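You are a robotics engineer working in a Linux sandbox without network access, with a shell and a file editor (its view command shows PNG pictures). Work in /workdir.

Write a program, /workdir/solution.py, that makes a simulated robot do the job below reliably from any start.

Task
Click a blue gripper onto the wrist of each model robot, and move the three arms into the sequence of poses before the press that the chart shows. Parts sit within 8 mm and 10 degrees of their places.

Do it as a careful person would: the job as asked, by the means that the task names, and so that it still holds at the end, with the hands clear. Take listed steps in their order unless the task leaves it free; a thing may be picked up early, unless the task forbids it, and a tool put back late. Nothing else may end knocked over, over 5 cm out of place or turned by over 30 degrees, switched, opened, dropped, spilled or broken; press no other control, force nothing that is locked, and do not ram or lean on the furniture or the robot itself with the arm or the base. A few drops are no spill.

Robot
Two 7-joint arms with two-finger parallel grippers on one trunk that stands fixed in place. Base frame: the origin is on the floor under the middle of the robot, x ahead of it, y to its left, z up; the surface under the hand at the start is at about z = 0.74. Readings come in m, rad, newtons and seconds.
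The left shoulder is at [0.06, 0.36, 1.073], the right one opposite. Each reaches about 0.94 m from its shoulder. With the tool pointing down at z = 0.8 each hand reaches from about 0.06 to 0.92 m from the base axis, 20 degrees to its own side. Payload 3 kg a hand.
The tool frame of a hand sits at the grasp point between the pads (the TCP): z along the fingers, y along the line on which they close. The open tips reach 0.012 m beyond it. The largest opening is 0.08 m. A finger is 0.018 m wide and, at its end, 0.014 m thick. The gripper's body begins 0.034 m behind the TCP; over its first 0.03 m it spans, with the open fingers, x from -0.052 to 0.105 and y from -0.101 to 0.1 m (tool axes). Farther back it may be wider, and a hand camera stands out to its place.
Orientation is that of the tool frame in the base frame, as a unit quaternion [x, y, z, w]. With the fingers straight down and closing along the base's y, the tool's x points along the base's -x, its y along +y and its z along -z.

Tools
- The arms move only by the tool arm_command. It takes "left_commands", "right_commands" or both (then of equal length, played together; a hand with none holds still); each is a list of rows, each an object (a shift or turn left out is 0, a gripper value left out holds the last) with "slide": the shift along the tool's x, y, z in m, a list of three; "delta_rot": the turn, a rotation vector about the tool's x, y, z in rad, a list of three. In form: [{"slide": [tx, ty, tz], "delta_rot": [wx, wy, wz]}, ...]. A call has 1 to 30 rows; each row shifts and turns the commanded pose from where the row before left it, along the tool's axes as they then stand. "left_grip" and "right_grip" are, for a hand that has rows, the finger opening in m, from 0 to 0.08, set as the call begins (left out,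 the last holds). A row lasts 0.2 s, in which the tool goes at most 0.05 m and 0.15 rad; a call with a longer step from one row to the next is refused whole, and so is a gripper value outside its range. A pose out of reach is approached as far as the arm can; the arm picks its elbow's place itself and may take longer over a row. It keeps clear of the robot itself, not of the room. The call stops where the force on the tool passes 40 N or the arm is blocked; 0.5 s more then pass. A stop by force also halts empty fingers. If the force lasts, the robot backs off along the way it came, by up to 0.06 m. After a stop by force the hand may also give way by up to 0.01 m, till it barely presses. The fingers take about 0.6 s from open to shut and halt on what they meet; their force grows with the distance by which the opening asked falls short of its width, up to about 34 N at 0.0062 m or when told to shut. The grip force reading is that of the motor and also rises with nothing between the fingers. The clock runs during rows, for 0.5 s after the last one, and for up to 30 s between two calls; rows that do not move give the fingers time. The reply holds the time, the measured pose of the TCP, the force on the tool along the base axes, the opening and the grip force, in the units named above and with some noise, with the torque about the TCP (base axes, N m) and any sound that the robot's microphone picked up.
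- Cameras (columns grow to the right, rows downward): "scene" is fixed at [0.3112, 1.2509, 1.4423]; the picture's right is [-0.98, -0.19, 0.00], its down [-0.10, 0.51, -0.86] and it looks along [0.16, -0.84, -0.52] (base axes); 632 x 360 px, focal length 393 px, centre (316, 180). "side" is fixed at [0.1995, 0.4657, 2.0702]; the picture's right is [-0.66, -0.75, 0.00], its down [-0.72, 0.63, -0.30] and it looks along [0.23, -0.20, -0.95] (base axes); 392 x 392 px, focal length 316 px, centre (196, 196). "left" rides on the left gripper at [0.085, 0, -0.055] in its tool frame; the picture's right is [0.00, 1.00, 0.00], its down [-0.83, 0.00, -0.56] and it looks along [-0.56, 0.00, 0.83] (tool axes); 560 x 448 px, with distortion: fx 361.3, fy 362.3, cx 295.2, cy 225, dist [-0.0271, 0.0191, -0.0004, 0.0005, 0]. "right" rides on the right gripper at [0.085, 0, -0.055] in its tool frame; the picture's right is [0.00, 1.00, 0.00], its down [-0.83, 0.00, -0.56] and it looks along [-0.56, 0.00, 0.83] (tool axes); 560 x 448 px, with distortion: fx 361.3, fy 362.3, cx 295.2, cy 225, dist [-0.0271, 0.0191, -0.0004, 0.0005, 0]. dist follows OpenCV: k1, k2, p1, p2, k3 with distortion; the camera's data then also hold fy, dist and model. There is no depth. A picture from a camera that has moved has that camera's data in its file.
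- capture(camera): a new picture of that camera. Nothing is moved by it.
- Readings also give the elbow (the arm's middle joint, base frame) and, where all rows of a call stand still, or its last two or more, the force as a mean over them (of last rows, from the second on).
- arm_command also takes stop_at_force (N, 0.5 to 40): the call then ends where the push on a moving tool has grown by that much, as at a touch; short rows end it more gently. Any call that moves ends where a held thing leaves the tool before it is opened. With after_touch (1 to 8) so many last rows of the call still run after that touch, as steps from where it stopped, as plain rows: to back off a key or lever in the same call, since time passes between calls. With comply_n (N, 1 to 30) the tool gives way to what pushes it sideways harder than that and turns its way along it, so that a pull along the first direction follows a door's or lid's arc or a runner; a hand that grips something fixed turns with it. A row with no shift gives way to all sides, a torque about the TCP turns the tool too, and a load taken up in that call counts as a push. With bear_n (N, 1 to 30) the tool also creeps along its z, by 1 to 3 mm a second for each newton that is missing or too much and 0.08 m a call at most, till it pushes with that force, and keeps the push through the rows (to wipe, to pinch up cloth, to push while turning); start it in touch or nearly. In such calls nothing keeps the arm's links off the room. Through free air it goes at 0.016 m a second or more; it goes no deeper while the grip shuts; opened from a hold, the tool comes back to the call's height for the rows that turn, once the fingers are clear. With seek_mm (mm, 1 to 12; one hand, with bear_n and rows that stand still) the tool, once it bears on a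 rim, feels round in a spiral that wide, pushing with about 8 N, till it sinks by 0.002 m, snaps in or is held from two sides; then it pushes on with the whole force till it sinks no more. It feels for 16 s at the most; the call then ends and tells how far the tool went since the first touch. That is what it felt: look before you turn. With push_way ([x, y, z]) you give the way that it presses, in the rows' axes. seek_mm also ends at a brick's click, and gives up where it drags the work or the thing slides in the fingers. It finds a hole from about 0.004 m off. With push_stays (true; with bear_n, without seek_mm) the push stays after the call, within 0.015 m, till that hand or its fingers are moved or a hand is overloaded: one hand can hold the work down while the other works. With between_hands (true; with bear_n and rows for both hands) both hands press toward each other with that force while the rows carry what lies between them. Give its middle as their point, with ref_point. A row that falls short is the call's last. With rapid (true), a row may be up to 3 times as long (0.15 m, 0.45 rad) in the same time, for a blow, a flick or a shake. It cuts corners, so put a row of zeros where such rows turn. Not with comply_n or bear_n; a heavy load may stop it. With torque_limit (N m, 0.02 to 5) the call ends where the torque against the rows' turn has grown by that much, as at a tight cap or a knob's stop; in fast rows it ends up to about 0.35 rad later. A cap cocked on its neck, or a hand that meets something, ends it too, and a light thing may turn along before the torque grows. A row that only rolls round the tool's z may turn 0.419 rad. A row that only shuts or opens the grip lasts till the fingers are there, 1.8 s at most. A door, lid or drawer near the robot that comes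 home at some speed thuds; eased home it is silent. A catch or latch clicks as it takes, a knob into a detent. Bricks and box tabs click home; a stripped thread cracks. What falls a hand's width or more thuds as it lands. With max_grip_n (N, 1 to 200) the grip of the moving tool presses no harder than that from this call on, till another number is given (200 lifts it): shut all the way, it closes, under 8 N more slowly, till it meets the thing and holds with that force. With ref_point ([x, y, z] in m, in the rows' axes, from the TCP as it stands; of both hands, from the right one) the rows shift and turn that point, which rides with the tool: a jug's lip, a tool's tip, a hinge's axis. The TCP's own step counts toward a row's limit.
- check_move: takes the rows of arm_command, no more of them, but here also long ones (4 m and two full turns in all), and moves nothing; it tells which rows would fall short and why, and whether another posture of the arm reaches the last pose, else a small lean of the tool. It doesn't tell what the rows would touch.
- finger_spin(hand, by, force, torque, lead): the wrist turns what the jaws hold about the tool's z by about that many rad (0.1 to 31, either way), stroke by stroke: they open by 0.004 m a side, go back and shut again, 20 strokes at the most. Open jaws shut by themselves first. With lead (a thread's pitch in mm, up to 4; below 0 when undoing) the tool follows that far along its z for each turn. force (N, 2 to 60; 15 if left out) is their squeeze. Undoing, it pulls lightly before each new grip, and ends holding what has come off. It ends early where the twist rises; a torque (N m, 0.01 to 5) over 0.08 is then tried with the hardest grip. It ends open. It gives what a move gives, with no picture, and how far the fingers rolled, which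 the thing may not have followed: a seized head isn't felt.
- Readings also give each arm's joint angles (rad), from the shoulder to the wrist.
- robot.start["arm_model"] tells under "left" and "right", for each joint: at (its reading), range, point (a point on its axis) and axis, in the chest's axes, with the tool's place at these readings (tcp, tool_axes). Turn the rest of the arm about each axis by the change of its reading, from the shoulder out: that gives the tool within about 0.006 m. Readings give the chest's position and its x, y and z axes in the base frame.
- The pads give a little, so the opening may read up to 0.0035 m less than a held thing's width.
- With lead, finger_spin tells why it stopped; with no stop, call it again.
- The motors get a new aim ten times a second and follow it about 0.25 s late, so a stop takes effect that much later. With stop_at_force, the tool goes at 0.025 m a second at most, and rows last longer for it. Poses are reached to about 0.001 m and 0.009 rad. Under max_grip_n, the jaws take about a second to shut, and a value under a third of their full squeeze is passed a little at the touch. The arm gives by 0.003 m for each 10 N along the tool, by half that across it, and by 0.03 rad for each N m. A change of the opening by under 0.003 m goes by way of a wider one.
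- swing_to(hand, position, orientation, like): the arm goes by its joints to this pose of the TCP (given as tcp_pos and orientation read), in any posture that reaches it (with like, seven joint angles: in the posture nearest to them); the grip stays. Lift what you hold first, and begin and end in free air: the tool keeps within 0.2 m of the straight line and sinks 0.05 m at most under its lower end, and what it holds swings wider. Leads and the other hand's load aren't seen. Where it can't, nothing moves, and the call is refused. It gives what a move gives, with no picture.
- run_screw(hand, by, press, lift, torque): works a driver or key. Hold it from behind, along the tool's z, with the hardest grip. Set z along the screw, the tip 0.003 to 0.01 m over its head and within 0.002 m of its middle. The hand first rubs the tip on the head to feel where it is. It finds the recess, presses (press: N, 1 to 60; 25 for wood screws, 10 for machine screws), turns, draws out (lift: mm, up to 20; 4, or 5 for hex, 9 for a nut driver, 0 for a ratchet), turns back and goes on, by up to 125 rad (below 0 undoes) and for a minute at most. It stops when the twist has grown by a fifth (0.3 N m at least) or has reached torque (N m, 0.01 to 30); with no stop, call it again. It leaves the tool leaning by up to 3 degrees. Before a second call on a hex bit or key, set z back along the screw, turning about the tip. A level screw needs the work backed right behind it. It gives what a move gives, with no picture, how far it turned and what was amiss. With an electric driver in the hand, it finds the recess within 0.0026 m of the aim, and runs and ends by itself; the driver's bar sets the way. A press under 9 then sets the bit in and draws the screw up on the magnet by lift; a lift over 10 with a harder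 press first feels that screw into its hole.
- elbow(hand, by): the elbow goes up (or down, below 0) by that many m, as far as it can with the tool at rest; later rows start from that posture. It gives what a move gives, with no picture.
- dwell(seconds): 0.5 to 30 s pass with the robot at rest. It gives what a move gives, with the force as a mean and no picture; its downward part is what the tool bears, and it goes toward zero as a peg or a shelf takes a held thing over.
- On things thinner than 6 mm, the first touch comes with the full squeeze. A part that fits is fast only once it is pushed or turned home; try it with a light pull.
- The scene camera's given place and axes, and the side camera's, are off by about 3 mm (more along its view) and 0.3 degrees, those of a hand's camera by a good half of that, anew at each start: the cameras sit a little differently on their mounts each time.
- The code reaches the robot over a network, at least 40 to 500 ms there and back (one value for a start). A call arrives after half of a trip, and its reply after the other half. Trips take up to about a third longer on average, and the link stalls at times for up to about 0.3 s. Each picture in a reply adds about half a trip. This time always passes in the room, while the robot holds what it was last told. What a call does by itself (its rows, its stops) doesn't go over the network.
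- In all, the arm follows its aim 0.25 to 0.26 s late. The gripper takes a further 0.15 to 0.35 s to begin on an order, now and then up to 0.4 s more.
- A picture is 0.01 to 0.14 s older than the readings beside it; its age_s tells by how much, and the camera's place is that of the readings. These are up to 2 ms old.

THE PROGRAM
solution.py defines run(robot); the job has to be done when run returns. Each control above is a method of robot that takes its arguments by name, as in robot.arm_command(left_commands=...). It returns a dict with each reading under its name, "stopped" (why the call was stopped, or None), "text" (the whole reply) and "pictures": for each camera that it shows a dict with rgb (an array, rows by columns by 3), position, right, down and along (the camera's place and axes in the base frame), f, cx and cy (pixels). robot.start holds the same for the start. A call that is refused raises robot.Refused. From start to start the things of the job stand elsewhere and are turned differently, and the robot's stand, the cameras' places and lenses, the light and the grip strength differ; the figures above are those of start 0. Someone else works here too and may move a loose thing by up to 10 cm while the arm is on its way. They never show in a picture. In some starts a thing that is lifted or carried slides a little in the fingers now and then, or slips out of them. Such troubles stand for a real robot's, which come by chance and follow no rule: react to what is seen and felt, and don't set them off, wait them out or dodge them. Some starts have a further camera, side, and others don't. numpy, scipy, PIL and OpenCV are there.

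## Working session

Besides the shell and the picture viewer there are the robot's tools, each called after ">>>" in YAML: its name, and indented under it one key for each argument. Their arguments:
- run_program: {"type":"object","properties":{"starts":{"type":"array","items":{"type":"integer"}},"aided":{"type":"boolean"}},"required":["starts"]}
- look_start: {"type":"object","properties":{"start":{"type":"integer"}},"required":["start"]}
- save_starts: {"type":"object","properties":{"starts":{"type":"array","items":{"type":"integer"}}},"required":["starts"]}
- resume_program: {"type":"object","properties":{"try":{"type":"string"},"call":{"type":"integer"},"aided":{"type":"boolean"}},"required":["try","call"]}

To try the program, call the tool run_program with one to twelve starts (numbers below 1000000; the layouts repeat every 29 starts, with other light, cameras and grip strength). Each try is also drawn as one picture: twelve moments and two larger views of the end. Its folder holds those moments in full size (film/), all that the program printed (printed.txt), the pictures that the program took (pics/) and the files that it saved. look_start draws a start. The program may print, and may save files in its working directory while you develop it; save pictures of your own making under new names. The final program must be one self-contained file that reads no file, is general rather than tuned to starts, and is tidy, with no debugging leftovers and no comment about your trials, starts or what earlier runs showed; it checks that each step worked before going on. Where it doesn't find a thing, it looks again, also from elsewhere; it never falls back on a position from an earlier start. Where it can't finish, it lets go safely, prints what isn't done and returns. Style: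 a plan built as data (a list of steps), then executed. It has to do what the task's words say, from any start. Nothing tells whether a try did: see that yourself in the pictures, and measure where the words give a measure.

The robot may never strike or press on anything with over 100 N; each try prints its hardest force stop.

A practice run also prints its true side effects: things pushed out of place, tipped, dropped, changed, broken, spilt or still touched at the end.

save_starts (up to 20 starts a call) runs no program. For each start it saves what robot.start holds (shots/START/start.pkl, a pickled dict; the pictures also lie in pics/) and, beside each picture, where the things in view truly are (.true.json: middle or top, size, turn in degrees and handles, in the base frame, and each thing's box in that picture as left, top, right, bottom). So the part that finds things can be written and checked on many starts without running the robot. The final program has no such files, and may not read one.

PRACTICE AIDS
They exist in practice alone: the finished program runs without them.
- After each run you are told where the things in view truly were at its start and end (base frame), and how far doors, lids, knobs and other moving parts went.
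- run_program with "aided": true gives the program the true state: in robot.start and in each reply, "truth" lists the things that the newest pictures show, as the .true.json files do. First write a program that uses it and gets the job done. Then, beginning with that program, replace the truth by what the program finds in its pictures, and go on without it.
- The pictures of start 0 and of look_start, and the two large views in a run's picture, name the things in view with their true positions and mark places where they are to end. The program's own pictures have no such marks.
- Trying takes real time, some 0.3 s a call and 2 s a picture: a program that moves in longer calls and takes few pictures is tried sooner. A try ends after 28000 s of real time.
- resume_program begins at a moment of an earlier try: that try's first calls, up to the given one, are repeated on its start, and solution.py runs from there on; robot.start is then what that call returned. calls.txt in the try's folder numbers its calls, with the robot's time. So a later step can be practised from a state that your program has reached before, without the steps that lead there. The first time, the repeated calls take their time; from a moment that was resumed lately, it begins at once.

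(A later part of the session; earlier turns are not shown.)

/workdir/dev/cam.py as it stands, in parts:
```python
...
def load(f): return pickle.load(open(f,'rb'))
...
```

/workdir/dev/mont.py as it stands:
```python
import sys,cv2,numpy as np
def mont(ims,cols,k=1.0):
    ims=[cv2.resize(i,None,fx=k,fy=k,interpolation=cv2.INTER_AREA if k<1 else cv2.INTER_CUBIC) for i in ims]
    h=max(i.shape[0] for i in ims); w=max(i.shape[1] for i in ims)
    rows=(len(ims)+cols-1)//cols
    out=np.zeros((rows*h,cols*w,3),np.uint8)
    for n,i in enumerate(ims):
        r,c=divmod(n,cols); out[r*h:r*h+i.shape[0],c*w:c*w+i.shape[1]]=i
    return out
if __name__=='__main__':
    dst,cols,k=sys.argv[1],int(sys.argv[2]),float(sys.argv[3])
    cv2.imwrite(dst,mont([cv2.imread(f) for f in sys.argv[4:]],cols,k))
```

```bash
cd /workdir; cat parts/25_disc.py; cat parts/30_space.py; cat dev/lib.py; cat dev/build.sh; cat solution.py
```

```text
Blob = namedtuple("Blob", "view middle area extent")
COMPASS = circle(np.zeros(3), UP, 1, 32)[:, :2]


def blue_blobs(view):
    """Blue patches, each with how far its outline extends in every direction of the compass."""
    joined = cv2.dilate(view.blue.astype(np.uint8), np.ones((5, 5), np.uint8))
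    count, labels, boxes, _ = cv2.connectedComponentsWithStats(joined)
    blobs = []
    for label in range(1, count):
        left, top, width, height, _ = boxes[label]
        window = np.s_[top:top + height, left:left + width]
        inside = labels[window] == label
        core = inside & view.blue[window]
        if core.sum() < 25:
            continue
        fine = cv2.resize(view.blueness[window] * inside, None, fx=4, fy=4, interpolation=cv2.INTER_LINEAR)
        rows, columns = np.nonzero(fine > 0.2 * np.median(view.blueness[window][core]))
        pixels = (np.stack([columns, rows], -1) + 0.5) / 4 - 0.5 + (left, top)
        hull = cv2.convexHull(pixels.astype(np.float32))[:, 0]
        extent = (hull @ COMPASS.T).max(axis=0)
        blobs.append(Blob(view, 2 * extent @ COMPASS / len(COMPASS), cv2.contourArea(hull), extent))
    return blobs


def outline_misses(blob, centre, axis):
    """By how many mm the patch extends beyond a disc of this place and axis, in each direction."""
    rims = np.vstack([circle(centre + side * DISC_THICKNESS / 2 * axis, axis, DISC_RADIUS) for side in (-1, 1)])
    extent = (blob.view.project(rims) @ COMPASS.T).max(axis=0)
    return (blob.extent - extent) * 1000 * blob.view.camera().local(centre)[2] / blob.view.focal[0]


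def fit_disc(blobs, disc_at, guess, scale):
    """Fits the values from which disc_at makes a centre and an axis. Also returns the share of the
    outline that agrees. Hidden parts of the rim only fall short, so a shortfall counts for little."""
    def misses(values):
        return np.concatenate([outline_misses(blob, *disc_at(values * scale)) for blob in blobs])

    def weighed(values):
        miss = misses(values)
        return np.where(miss > 0, miss, miss / np.sqrt(1 + np.abs(miss) / 0.3))

    values = least_squares(weighed, np.asarray(guess, float) / scale, diff_step=None, loss="soft_l1", max_nfev=40).x
    return values * scale, np.mean(np.abs(misses(values)) < 1.0)


# ---------------------------------------------------------------------------------------------
# Clearance. A solid is a rounded rectangle in its x-z plane drawn out along its y; a moving
# thing is a set of balls (x, y, z, radius).
# ---------------------------------------------------------------------------------------------

Solid = namedtuple("Solid", "centre axes half corner")

FIXED_BOXES = (  # lowest and highest corner in the cell's frame
    ((-0.21, -2.0, 0.60), (0.50, 2.0, TABLE_Z)),  # bench
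    ((-0.085, -0.272, 0.70), (0.085, 0.329, PLATE_Z)),  # plate of the models
    ((-0.03, 0.255, 0.70), (0.03, 0.315, 0.760)),  # stack of sheets
    ((0.085, -0.145, 0.70), (0.25, 0.145, PLATE_Z)),  # plate of the press
    ((0.128, -0.125, 0.70), (0.25, 0.125, 1.037)),  # press
    ((0.124, -0.138, 0.975), (0.18, 0.138, 1.047)),  # its cylinders
    ((0.17, 0.17, 0.70), (0.48, 0.68, 1.04)),  # chart
    ((0.19, -1.10, 0.70), (0.48, -0.60, 1.04)),  # the neighbouring job's chart
    ((0.49, -2.0, 0.0), (0.70, 2.0, 2.5)),  # wall
)


def box(frame, low, high):
    return Solid(frame.at(np.add(low, high) / 2), frame.axes, np.subtract(high, low) / 2, 0.0)


def cylinder(centre, axis, radius, start, end):
    first, second = across(axis)
    return Solid(centre + axis * (start + end) / 2, np.column_stack([second, axis, first]),
                 np.array([radius, (end - start) / 2, radius]), radius)


def bar(frame, length, radius, half_width):
    return Solid(frame.at([0, 0, length / 2]), frame.axes, np.array([radius, half_width, length / 2 + radius]), radius)


def blue_solid(centre, axis):
    return cylinder(centre, axis, DISC_RADIUS, -DISC_THICKNESS / 2, CUP_HEIGHT)


def model_solids(cell, name, joints, has_blue):
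    shoulder, elbow, wrist, disc = links(cell, name, joints)
    solids = [cylinder(shoulder.point, UP, 0.046, -0.09, -0.062), cylinder(shoulder.point, UP, 0.04, -0.09, -0.018),
              bar(shoulder, 0, 0.026, DIALS[0][1]), bar(shoulder, UPPER_ARM, 0.0225, DIALS[1][1]),
              bar(elbow, FOREARM, 0.0155, DIALS[2][1]), box(elbow, (-0.011, -0.012, -0.03), (0.011, 0.012, 0)),
              cylinder(wrist.point, wrist.axes[:, 2], 0.012, 0, FLANGE_FACE + PIN_LENGTH)]
    return solids + [blue_solid(disc.point, disc.axes[:, 2])] * has_blue


class Obstacles:
    def __init__(self, solids):
        self.centres, self.axes, self.halves, self.corners = (np.array(column) for column in zip(*solids))

    def gaps(self, balls):
        """Each ball's distance from the nearest solid."""
        local = (balls[None, :, :3] - self.centres[:, None]) @ self.axes
        beyond = np.abs(local) - self.halves[:, None]
        corner = self.corners[:, None]
        x, z = beyond[..., 0] + corner, beyond[..., 2] + corner
        flat = np.hypot(np.maximum(x, 0), np.maximum(z, 0)) + np.minimum(np.maximum(x, z), 0) - corner
        y = beyond[..., 1]
        distance = np.hypot(np.maximum(flat, 0), np.maximum(y, 0)) + np.minimum(np.maximum(flat, y), 0)
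        return distance.min(axis=0) - balls[:, 3]


def balls_filling(low, high, radius):
    """Balls along the faces of a box."""
    ticks = [np.linspace(a + radius, b - radius, max(2, int(np.ceil((b - a - 2 * radius) / (1.6 * radius))) + 1))
             for a, b in zip(low, high)]
    return np.array([(*point, radius) for point in itertools.product(*ticks)
                     if any(value in (line[0], line[-1]) for value, line in zip(point, ticks))])


PALM = np.vstack([
    balls_filling((-0.023, -0.103, -0.105), (0.023, 0.103, -0.034), 0.009),
    balls_filling((-0.052, -0.018, -0.086), (-0.026, 0.018, -0.045), 0.008),
    [(0.094, 0, -0.067, 0.023), (0.07, 0, -0.079, 0.009), (0.05, 0, -0.087, 0.009)],  # camera and its stalk
    [(0, 0, -z, 0.05) for z in (0.135, 0.17, 0.21, 0.25)], [(-0.05, 0.05, -0.135, 0.03)]])  # wrist
FINGER = np.vstack([balls_filling((-0.009, 0, -0.009), (0.009, 0.014, 0.012), 0.003),
                    balls_filling((-0.0105, 0.009, -0.034), (0.0105, 0.027, -0.012), 0.005)])
CARRIED = np.array([(0, 0, 0.004, 0.011)] + [(*point, 0.005) for point in circle(np.zeros(3), UP, 0.015, 10)])


def placed(balls, pose):
    return np.column_stack([pose.at(balls[:, :3]), balls[:, 3]])


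def fingers(opening):
    one = FINGER + (0, opening / 2, 0, 0)
    return np.vstack([one, one * (1, -1, 1, 1)])


class Chain:
    """The kinematics of one of the robot's arms."""

    def __init__(self, model, chest):
        self.readings, self.limits = np.array(model["at"]), np.array(model["range"])
        self.points, self.axes = chest.at(model["point"]), unit(np.array(model["axis"]) @ chest.axes.T)
        tool_axes = Rotation.from_matrix(chest.axes @ np.array(model["tool_axes"]).T).as_matrix()
        self.tool = Pose(chest.at(model["tcp"]), tool_axes)

    def forward(self, angles):
        """The tool's pose, and a point and the axis of each joint."""
        turns = Rotation.from_rotvec(self.axes * (angles - self.readings)[:, None]).as_matrix()
        rotation, shift, points, axes = np.eye(3), np.zeros(3), np.empty((7, 3)), np.empty((7, 3))
        for joint in range(7):
            points[joint], axes[joint] = rotation @ self.points[joint] + shift, rotation @ self.axes[joint]
            rotation = rotation @ turns[joint]
            shift = points[joint] - rotation @ self.points[joint]
        return Pose(rotation @ self.tool.point + shift, rotation @ self.tool.axes), points, axes

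    def follow(self, angles, goal):
        """The least change of the joints that brings the tool to a nearby pose, or None."""
        for _ in range(15):
            tool, points, axes = self.forward(angles)
            miss = np.append(goal.point - tool.point, 0.3 * cv2.Rodrigues(goal.axes @ tool.axes.T)[0])
            if np.linalg.norm(miss) < 0.001:
                return angles if self.room(angles) > 0 else None
            jacobian = np.vstack([np.cross(axes, tool.point - points).T, 0.3 * axes.T])
            step = jacobian.T @ np.linalg.solve(jacobian @ jacobian.T + 1e-4 * np.eye(6), miss)
            angles = angles + step * min(1, 0.4 / np.abs(step).max())
        return None

    def room(self, angles):
        """How far the joints are from their ends, with a stretched elbow counted as an end."""
        return min((angles - self.limits[:, 0]).min() - 0.08, (self.limits[:, 1] - angles).min() - 0.08, angles[3] - 0.6)

    def forearm(self, angles):
        _, points, axes = self.forward(angles)
        elbow, wrist = points[3], points[5]
        return np.array([(*(elbow + share * (wrist - elbow)), 0.065) for share in np.linspace(0, 1, 7)]
                        + [(*(wrist + side * axes[5]), 0.06) for side in (-0.06, 0.06)])


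def between(start, end, step, angle, extra_roll=0):
    """Poses on the straight way from start to end, the end included. The extra roll about the tool's
    z, a whole turn either way, makes the tool go round the other way."""
    relative = start.axes.T @ end.axes
    lean = np.cross(UP, relative[:, 2])
    lean = lean / max(np.linalg.norm(lean), 1e-9) * np.arccos(np.clip(relative[2, 2], -1, 1))
    rest = Rotation.from_rotvec(-lean).as_matrix() @ relative
    roll = np.arctan2(rest[1, 0], rest[0, 0]) + 2 * np.pi * extra_roll
    count = int(np.ceil(max(np.linalg.norm(end.point - start.point) / step,
                            np.hypot(np.linalg.norm(lean), roll) / angle, 1e-9)))
    return [Pose(start.point + share * (end.point - start.point),
                 start.axes @ Rotation.from_rotvec(share * lean).as_matrix() @ turn("z", np.degrees(share * roll)))
            for share in np.arange(1, count + 1) / count]


import numpy as np, cv2, pickle, json
from scipy.spatial.transform import Rotation as Rot
np.set_printoptions(precision=4,suppress=True,linewidth=160)
DOWN=np.array([[-1.,0,0],[0,1,0],[0,0,-1]])
def rx(d): return Rot.from_euler('x',d,degrees=True).as_matrix()
def ry(d): return Rot.from_euler('y',d,degrees=True).as_matrix()
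def rz(d): return Rot.from_euler('z',d,degrees=True).as_matrix()
CAM_P=np.array([0.085,0,-0.055]); CAM_A=np.array([-0.5625,0,0.8268])
class Bot:
    def __init__(s,robot):
        s.r=robot; s.last=robot.start; s.n=0; s.truth={}
        s.note(robot.start); s.aim={h:s.pose(h) for h in('left','right')}
    def note(s,rep):
        if 'left_tcp_pos' in rep: s.last=rep
        tr=rep.get('truth')
        if tr:
            s.raw=tr
        return rep
    def pose(s,h):
        return np.array(s.last[h+'_tcp_pos']),Rot.from_quat(s.last[h+'_orientation']).as_matrix()
    def rows(s,p,R,way,step=0.04,ang=0.12):
        out=[]
        for p1,R1 in way:
            p1=np.array(p1,float)
            w=Rot.from_matrix(R.T@R1).as_rotvec()
            n=int(max(1,np.ceil(np.linalg.norm(p1-p)/step),np.ceil(np.linalg.norm(w)/ang)))
            d=(p1-p)/n
            for i in range(n):
                out.append({'slide':(R.T@d).tolist(),'delta_rot':(w/n).tolist()})
                R=R@Rot.from_rotvec(w/n).as_matrix()
            p=p1
        return out
    def path(s,h,way,step=0.04,ang=0.12,grip=None,**kw):
        p,R=s.aim[h]
        rows=s.rows(p,R,way,step,ang); s.aim[h]=(np.array(way[-1][0],float),way[-1][1])
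        for i in range(0,len(rows),30):
            a={h+'_commands':rows[i:i+30]}
            if grip is not None: a[h+'_grip']=grip
            rep=s.note(s.r.arm_command(**a,**kw))
            if rep['stopped']: print('STOP',rep['stopped']); s.aim[h]=s.pose(h); break
        return rep
    def go(s,h,p,R=None,**kw):
        if R is None: R=s.aim[h][1]
        rep=s.path(h,[(p,R)],**kw)
        q,Q=s.pose(h)
        print('go',h,np.array(p),'err',(q-p)*1000,'rot',np.degrees(Rot.from_matrix(Q@R.T).as_rotvec()).round(2),'F',rep[h+'_force'],'t',rep['clock'])
        return rep
    def grip(s,h,w,**kw):
        return s.note(s.r.arm_command(**{h+'_commands':[{}],h+'_grip':w},**kw))
    def snap(s,c,name=None):
        rep=s.note(s.r.capture(camera=c)); pic=rep['pictures'][c]
        if name:
            pickle.dump(pic,open(name+'.pkl','wb')); cv2.imwrite(name+'.png',pic['rgb'][...,::-1])
        return pic
    def lookat(s,h,target,R,dist,**kw):
        cam=np.array(target)-dist*(R@CAM_A)
        return s.go(h,cam-R@CAM_P,R,**kw)
def brief(b,h,rep,tag=''):
    p,R=b.pose(h)
    extra=[l for l in rep['text'].split('\n') if not l.startswith(('left_','right_','chest','clock','left joints','right joints'))]
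    print(tag,p,'F',rep[h+'_force'],'M',rep[h+'_moment'],'o',rep[h+'_opening'],'g',rep[h+'_grip_force'],rep['stopped'] or '',extra or '')
def joints(b,who):
    return {t['name'].split()[3]:t['now'] for t in b.raw if t['name'].startswith(who+' model')}
def blues(b): return [(t['centre'],t['yaw'],t['tilt']) for t in b.raw if 'gripper' in t['name']]

def dirv(a): return np.array([np.sin(np.radians(a)),0,np.cos(np.radians(a))])
def chain(base,q):
    T=rz(q[0]); S=np.array([base[0],base[1],0.838])
    E=S+T@dirv(q[1])*0.12; W=E+T@dirv(q[1]+q[2])*0.105
    return S,E,W,T
#!/bin/bash
cd /workdir; cat parts/*.py > main.py
import sys; sys.path.insert(0,'/workdir/dev')
from lib import *
def run(robot):
    b=Bot(robot); log=[]
    B=[t['pivot'] for t in b.raw if 'middle model robot upper' in t['name']][0]; B=np.array([B[0],B[1],0])
    _note=b.note
    def note(rep):
        if 'left_tcp_pos' in rep: log.append({k:v for k,v in rep.items() if k.startswith(('left_','right_'))})
        return _note(rep)
    b.note=note; log.append({k:v for k,v in robot.start.items() if k.startswith(('left_','right_'))})
    pics={'B':B,'model':robot.start['arm_model']}
    def snap(h,n): pics[n]=b.snap(h); pics[n]['truth']=b.raw; pics[n]['tool']=b.pose(h)
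    b.path('right',[([0.42,-0.2,1.2],ry(15)@DOWN)]); snap('right','ov_r')
    b.path('left',[([0.42,0.32,1.22],ry(15)@DOWN)]); snap('left','ov_l')
    b.path('right',[([0.35,-0.5,1.15],DOWN)])
    for i,(dy,yaw) in enumerate([(0.3,-70),(0.1,0),(0.1,70)]):
        b.path('left',[(B+[0,dy,1.1],rz(yaw)@DOWN)]); snap('left',f'l{i}')
    b.path('left',[(B+[0.03,0.42,1.15],ry(-25)@DOWN)]); snap('left','chart')
    b.path('left',[([0.35,0.62,1.15],DOWN)])
    for i,(dy,yaw) in enumerate([(-0.3,0),(-0.3,80),(-0.25,160)]):
        b.path('right',[(B+[0,dy,1.1],rz(yaw)@DOWN)]); snap('right',f'r{i}')
    pics['log']=log
    pickle.dump(pics,open('survey.pkl','wb'))
```

View /workdir/start0/pics/000_scene.png

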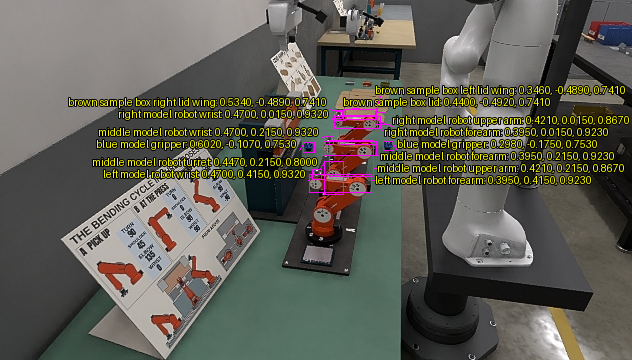

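```bash
cd /workdir; ls v | head -80; ls runs/010_start1 runs/006_start0 runs/009_start0; python3 -c "
import pickle,cv2
d=pickle.load(open('runs/010_start1/survey.pkl','rb'))
print(d.keys())
for k in ['chart','ov_r','l1','r1']:
    cv2.imwrite('v/c2_%s.png'%k,d[k]['rgb'][...,::-1])
print(d['ov_r']['truth'])
"; python3 dev/mont.py v/c2_m.png 2 1.3 v/c2_chart.png v/c2_ov_r.png v/c2_l1.png v/c2_r1.png; cat dev/t_cell.py dev/t_disc.py
```

```text
a.png
b.png
runs/006_start0:
after.pkl
after.png
at.pkl
at.png
calls.txt
film
film.png
held.pkl
held.png
held2.pkl
held2.png
on.pkl
on.png
over.pkl
over.png
pics
pre.pkl
pre.png
printed.txt
solution.py

runs/009_start0:
calls.txt
film
film.png
pics
printed.txt
solution.py

runs/010_start1:
calls.txt
film
film.png
pics
printed.txt
solution.py
survey.pkl
dict_keys(['B', 'model', 'ov_r', 'ov_l', 'l0', 'l1', 'l2', 'chart', 'r0', 'r1', 'r2', 'log'])
[{'name': 'blue model gripper', 'centre': [0.58, 0.25, 0.753], 'size': [0.04, 0.04, 0.026], 'yaw': -40.0, 'tilt': 0, 'foot_top_z': [0.74, 0.766]}, {'name': 'blue model gripper', 'centre': [0.334, 0.161, 0.753], 'size': [0.04, 0.04, 0.026], 'yaw': -166.0, 'tilt': 0, 'foot_top_z': [0.74, 0.766]}, {'name': 'blue model gripper', 'centre': [0.576, 0.065, 0.753], 'size': [0.04, 0.04, 0.026], 'yaw': -7.0, 'tilt': 0, 'foot_top_z': [0.74, 0.766]}, {'name': 'middle model robot forearm', 'centre': [0.395, 0.465, 0.923], 'handles': [[0.425, 0.465, 0.923]], 'moves': 'turns', 'axis': [0.0, 1.0, 0.0], 'pivot': [0.365, 0.465, 0.923], 'now': 135.0, 'shut_open': [45.0, 135.0]}, {'name': 'middle model robot wrist', 'centre': [0.47, 0.465, 0.932], 'handles': [[0.47, 0.465, 0.944]], 'moves': 'turns', 'axis': [0.0, 1.0, 0.0], 'pivot': [0.47, 0.465, 0.923], 'now': -90.0, 'shut_open': [-90.0, 90.0]}, {'name': 'right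 model robot forearm', 'centre': [0.395, 0.265, 0.923], 'handles': [[0.425, 0.265, 0.923]], 'moves': 'turns', 'axis': [0.0, 1.0, 0.0], 'pivot': [0.365, 0.265, 0.923], 'now': 135.0, 'shut_open': [45.0, 135.0]}, {'name': 'right model robot wrist', 'centre': [0.47, 0.265, 0.932], 'handles': [[0.47, 0.265, 0.944]], 'moves': 'turns', 'axis': [0.0, 1.0, 0.0], 'pivot': [0.47, 0.265, 0.923], 'now': -90.0, 'shut_open': [-90.0, 90.0]}, {'name': 'middle model robot upper arm', 'centre': [0.421, 0.465, 0.867], 'handles': [[0.4, 0.465, 0.887]], 'moves': 'turns', 'axis': [0.0, 1.0, 0.0], 'pivot': [0.45, 0.465, 0.838], 'now': -45.0, 'shut_open': [-45.0, 45.0]}, {'name': 'left model robot forearm', 'centre': [0.395, 0.665, 0.923], 'handles': [[0.425, 0.665, 0.923]], 'moves': 'turns', 'axis': [0.0, 1.0, 0.0], 'pivot': [0.365, 0.665, 0.923], 'now': 135.0, 'shut_open': [45.0, 135.0]}, {'name': 'right model robot upper arm', 'centre': [0.421, 0.265, 0.867], 'handles': [[0.4, 0.265, 0.887]], 'moves': 'turns', 'axis': [0.0, 1.0, 0.0], 'pivot': [0.45, 0.265, 0.838], 'now': -45.0, 'shut_open': [-45.0, 45.0]}, {'name': 'left model robot wrist', 'centre': [0.47, 0.665, 0.932], 'handles': [[0.47, 0.665, 0.944]], 'moves': 'turns', 'axis': [0.0, 1.0, 0.0], 'pivot': [0.47, 0.665, 0.923], 'now': -90.0, 'shut_open': [-90.0, 90.0]}, {'name': 'middle model robot turret', 'centre': [0.447, 0.465, 0.8], 'handles': [[0.45, 0.465, 0.825]], 'moves': 'turns', 'axis': [0.0, 0.0, 1.0], 'pivot': [0.45, 0.465, 0.74], 'now': -0.0, 'shut_open': [-90.0, 90.0]}, {'name': 'left model robot upper arm', 'centre': [0.421, 0.665, 0.867], 'handles': [[0.4, 0.665, 0.887]], 'moves': 'turns', 'axis': [0.0, 1.0, 0.0], 'pivot': [0.45, 0.665, 0.838], 'now': -45.0, 'shut_open': [-45.0, 45.0]}, {'name': 'right model robot turret',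 'centre': [0.447, 0.265, 0.8], 'handles': [[0.45, 0.265, 0.825]], 'moves': 'turns', 'axis': [0.0, 0.0, 1.0], 'pivot': [0.45, 0.265, 0.74], 'now': -0.0, 'shut_open': [-90.0, 90.0]}]
import sys,pickle,time; sys.path.insert(0,'.')
import main as M
from main import *
np.set_printoptions(precision=2,suppress=True,linewidth=160)
ALL=[]
for s in (1,4,35,1011):
    d=pickle.load(open(f'runs/010_start{s}/survey.pkl','rb'))
    mounts={'left':np.zeros(6),'right':np.zeros(6)}
    V={n:View(d[n],h,mounts[h]) for n,h in [('ov_l','left'),('ov_r','right'),('l0','left'),('l1','left'),('l2','left'),('r0','right'),('r1','right'),('r2','right')]}
    t=time.time(); place=search_cell([V['ov_l'],V['ov_r']]); t1=time.time()
    poses={n:FOLDED for n in 'ABC'}
    cell,S=fit_cell(list(V.values()),place,poses,mounts)
    e=dial_misses(S,cell,poses)
    print(s,'coarse',(place[:2]-d['B'][:2])*1000,place[2],'fine',(cell.point-d['B'])[:2]*1000,'yaw %.2f'%np.degrees(cell.axes[1,0]),len(S),'rms %.2f'%e.std(),mounts['left']*1000,mounts['right']*1000,'t %.1f %.1f'%(t1-t,time.time()-t1))
    ALL.append((S,d['B']))
def res(v):
    M.DIALS=((0.0225,v[0]/1000),(0.02,v[1]/1000),(0.0145,v[2]/1000)); out=[]
    for k,(S,B) in enumerate(ALL):
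        m=v[3+12*k:15+12*k]; sp=np.tile([0.002]*3+[0.004]*3,2)
        out+= [dial_misses(S,cell_frame(B[0],B[1],0),poses,{'left':(m*sp)[:6],'right':(m*sp)[6:]}).ravel()/0.4,m]
    return np.concatenate(out)
r=least_squares(res,np.r_[27,19.5,13.5,np.zeros(48)],loss='soft_l1'); print(r.x[:3],r.fun.std()*0.4); print(r.x[3:].reshape(-1,6))
import sys,pickle,time; sys.path.insert(0,'.')
import main as M
from main import *
np.set_printoptions(precision=2,suppress=True,linewidth=200)
poses={n:FOLDED for n in 'ABC'}
for s in (1,4,35,1011):
    d=pickle.load(open(f'runs/010_start{s}/survey.pkl','rb'))
    mounts={'left':np.zeros(6),'right':np.zeros(6)}
    V={n:View(d[n],h,mounts[h]) for n,h in [('ov_l','left'),('ov_r','right'),('l0','left'),('l1','left'),('l2','left'),('r0','right'),('r1','right'),('r2','right')]}
    cell,S=fit_cell(list(V.values()),np.r_[d['B'][:2],0],poses,mounts)
    G=np.array([t['centre'] for n in V for t in d[n]['truth'] if 'gripper' in t['name']])
    for n,v in V.items():
        o=[]
        for b in blue_blobs(v):
            p=v.on_level(b.middle,0.754)
            x,ok=fit_disc([b],lambda x:(np.append(x,0.754),UP),p[:2],np.array([.001,.001]))
            e=x-G[np.argmin(np.linalg.norm(G[:,:2]-x,axis=1)),:2]
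            o.append(f'{e*1000} ok{ok:.2f} m{np.median(outline_misses(b,np.append(x,0.754),UP)):.1f}')
        print(s,n,' | '.join(o))
ims=[]
for n,c in [('pre',(0.602,-0.107,0.754)),('at',(0.602,-0.107,0.754)),('held',(0.602,-0.1075,0.754)),('over',(0.469,0.015,0.979)),('after',(0.47,0.015,0.962))]:
    p=pickle.load(open(f'runs/006_start0/{n}.pkl','rb')); v=View(p,'right',np.zeros(6))
    b=max(blue_blobs(v),key=lambda b:b.area)
    x,ok=fit_disc([b],lambda x:(x,UP),c,np.array([.001]*3)); print(n,(x-c)*1000,ok,outline_misses(b,x,UP).round(1))
    x2,ok=fit_disc([b],lambda x:(x[:3],turn('y',x[3])@UP),np.r_[c,0],np.array([.001]*3+[1])); print('   ',(x2[:3]-c)*1000,x2[3],ok)
    im=cv2.resize(p['rgb'][...,::-1],None,fx=3,fy=3,interpolation=cv2.INTER_CUBIC)
    for sd in(-1,1): cv2.polylines(im,[((v.project(circle(x+sd*0.002*UP,UP,0.02))+.5)*3).astype(np.int32)],True,(0,255,255),1)
    m=(b.middle*3).astype(int); ims.append(im[max(0,m[1]-200):m[1]+200,m[0]-280:m[0]+280])
sys.path.insert(0,'dev'); from mont import mont
cv2.imwrite('v/a.png',mont(ims,3,0.8))
```

View /workdir/v/c2_m.png

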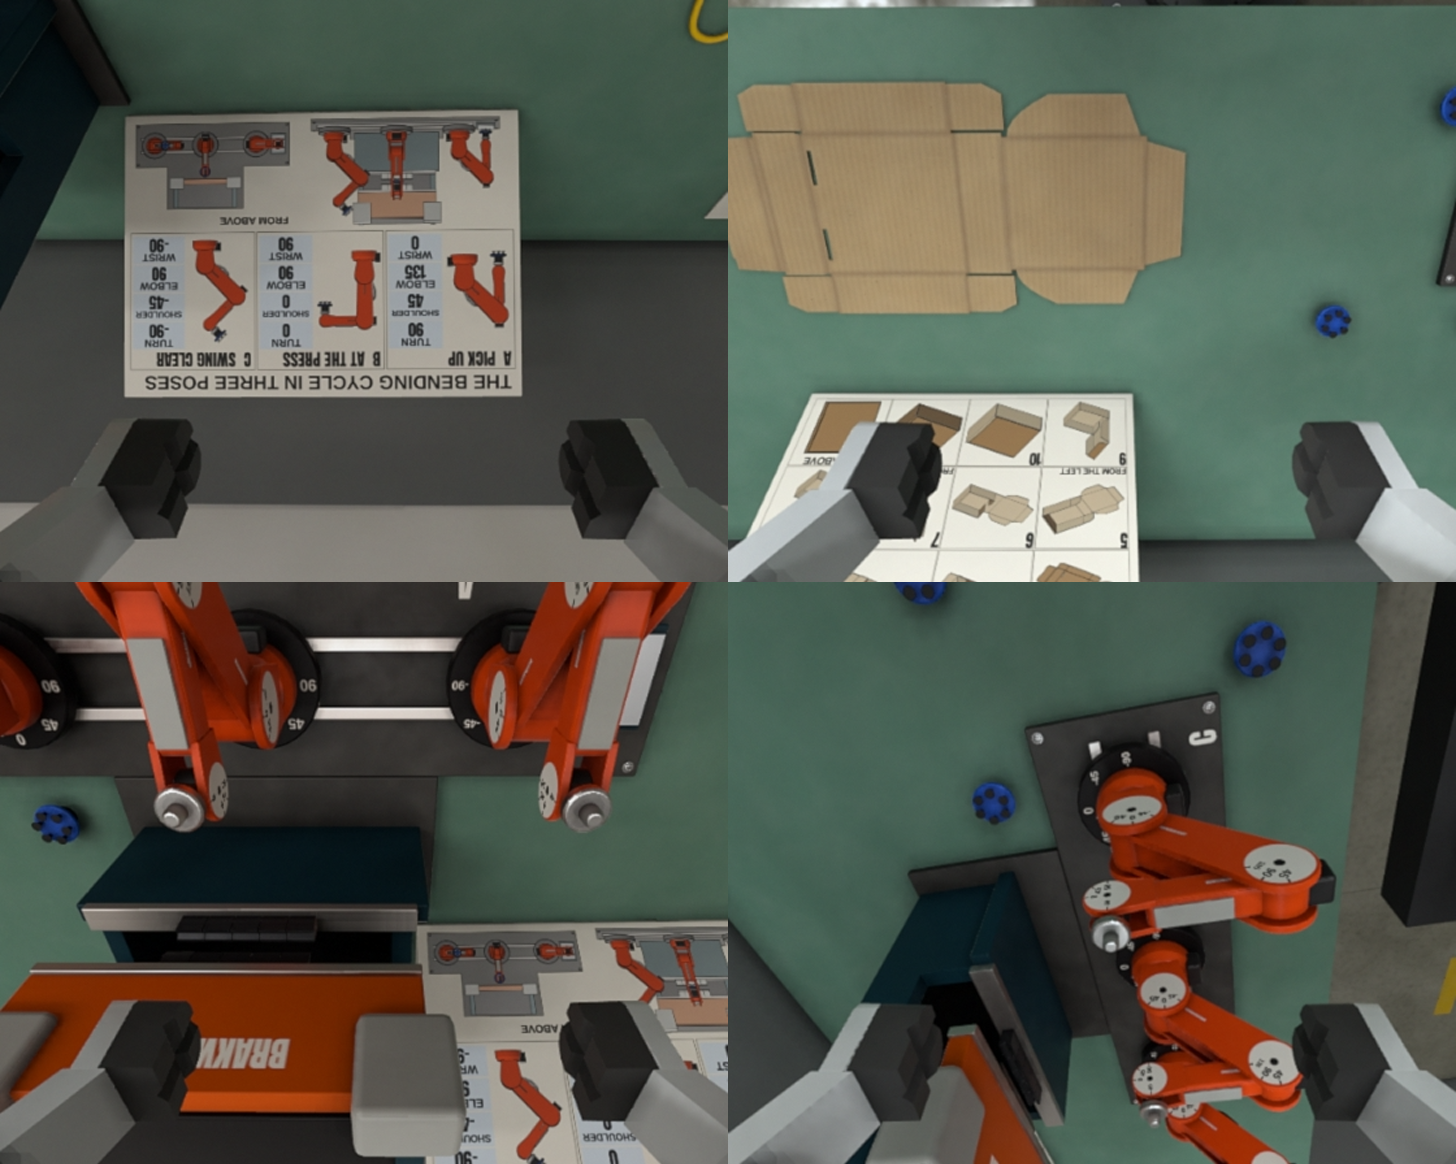

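```bash
cd /workdir; python3 dev/t_disc.py 2>&1 | tail -12 | cut -c1-220; python3 - <<'E'
import pickle,numpy as np
L=[];R=[]
for s in range(29):
    d=pickle.load(open(f'shots/{s}/start.pkl','rb')); L.append(d['left_tcp_pos']+d['left_orientation']); R.append(d['right_tcp_pos']+d['right_orientation'])
np.set_printoptions(precision=2,suppress=True)
print(np.min(L,0),np.max(L,0),np.min(R,0),np.max(R,0)); print(d['arm_model']['left']['range'], d['chest position'])
E
cat dev/summ.py | head -30
```

```text
1011 r1 [ 3.49 20.49] ok0.19 m-6.5 | [ 8.82 24.03] ok0.25 m-5.3 | [0.77 2.08] ok1.00 m-0.0
1011 r2 [-0.2   1.46] ok0.91 m0.1 | [-0.19  0.73] ok1.00 m-0.0
pre [1.47 1.25 2.79] 1.0 [ 0.2  0.  -0.2 -0.2 -0.6 -0.6 -0.1  0.1  0.1  0.4  0.1 -0.  -0.2 -0.2 -0.2 -0.   0.   0.  -0.2 -0.3 -0.4 -0.2  0.   0.4  0.3  0.  -0.1 -0.1 -0.4 -0.6 -0.1 -0. ]
    [1.27 1.25 3.01] 0.5487875922411338 1.0
at [1.87 1.35 3.02] 1.0 [ 0.   0.2 -0.4 -0.8 -0.4 -0.4 -0.4 -0.1  0.1  0.3  0.1  0.   0.  -0.1 -0.2 -0.2 -0.1 -0.1 -0.  -0.2 -0.1 -0.1  0.   0.4  0.2 -0.  -0.3 -0.3 -0.4 -0.6  0.1 -0. ]
    [1.7  1.34 3.15] 0.3756575699100811 1.0
held [-7.59  1.47  7.89] 0.6875 [-0.1  0.1 -0.6 -0.9 -0.8 -0.9 -1.4 -2.  -2.  -1.6 -0.7  0.2  0.6  0.6 -0.1 -1.8 -3.  -2.5 -0.9 -0.1  0.1 -0.2 -0.8 -1.7 -1.9 -1.7 -0.6  0.2  0.6  0.5 -0.3 -0.3]
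    [-7.44  1.49  7.76] -0.3121851208013222 0.6875
over [0.47 1.35 3.56] 0.9375 [ 0.2  0.4 -0.3 -0.8 -0.3 -0.3 -0.4 -0.5 -0.   0.3  0.2  0.2  0.  -0.4 -0.5 -0.2 -0.1 -0.1 -0.4 -0.4 -0.1  0.1  0.2  0.4  0.  -0.5 -0.8 -0.9 -1.3 -1.1 -0.2  0.1]
    [0.36 1.34 3.65] 0.2536506725861883 0.9375
after [1.4  2.28 2.94] 1.0 [ 0.2  0.1 -0.1 -0.1 -0.4 -0.4 -0.  -0.   0.2  0.4  0.1 -0.  -0.2 -0.2 -0.2 -0.  -0.1 -0.1 -0.4 -0.3 -0.2 -0.   0.2  0.4  0.3 -0.  -0.3 -0.4 -0.5 -0.9 -0.4 -0.1]
    [1.1  2.27 3.28] 0.8807010444125948 1.0
[ 0.33  0.02  1.12 -0.    1.    0.    0.  ] [0.64 0.43 1.23 0.   1.   0.   0.  ] [ 0.42 -0.44  1.12 -0.    1.    0.   -0.  ] [0.63 0.01 1.23 0.   1.   0.   0.  ]
[[-2.86234, 2.86234], [-1.72788, 1.72788], [-2.86234, 2.86234], [0.10472, 3.03687], [-2.86234, 2.86234], [-0.57596, 3.12414], [-3.64774, 2.07694]] [-0.0002, 0.0, 1.0731]
import json,pickle,numpy as np
for s in range(29):
    d=json.load(open(f'shots/{s}/pics/000_scene.true.json'))
    st=pickle.load(open(f'shots/{s}/start.pkl','rb'))
    T=d['things']
    g=[(t['centre'][:2],int(t['yaw'])) for t in T if 'gripper' in t['name']]
    r={}
    for t in T:
        if 'model robot' in t['name']:
            n=t['name'].split()
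            r.setdefault(n[0][0],{})[n[3][0]]=(t['now'])
    piv=[t['pivot'] for t in T if 'middle model robot upper' in t['name']]
    ax=[t['axis'] for t in T if 'middle model robot upper' in t['name']]
    print(s,list(st['pictures']).__len__(),g,piv,ax,' '.join(k+':'+','.join(f'{a}{int(b)}' for a,b in sorted(v.items())) for k,v in sorted(r.items())))
```

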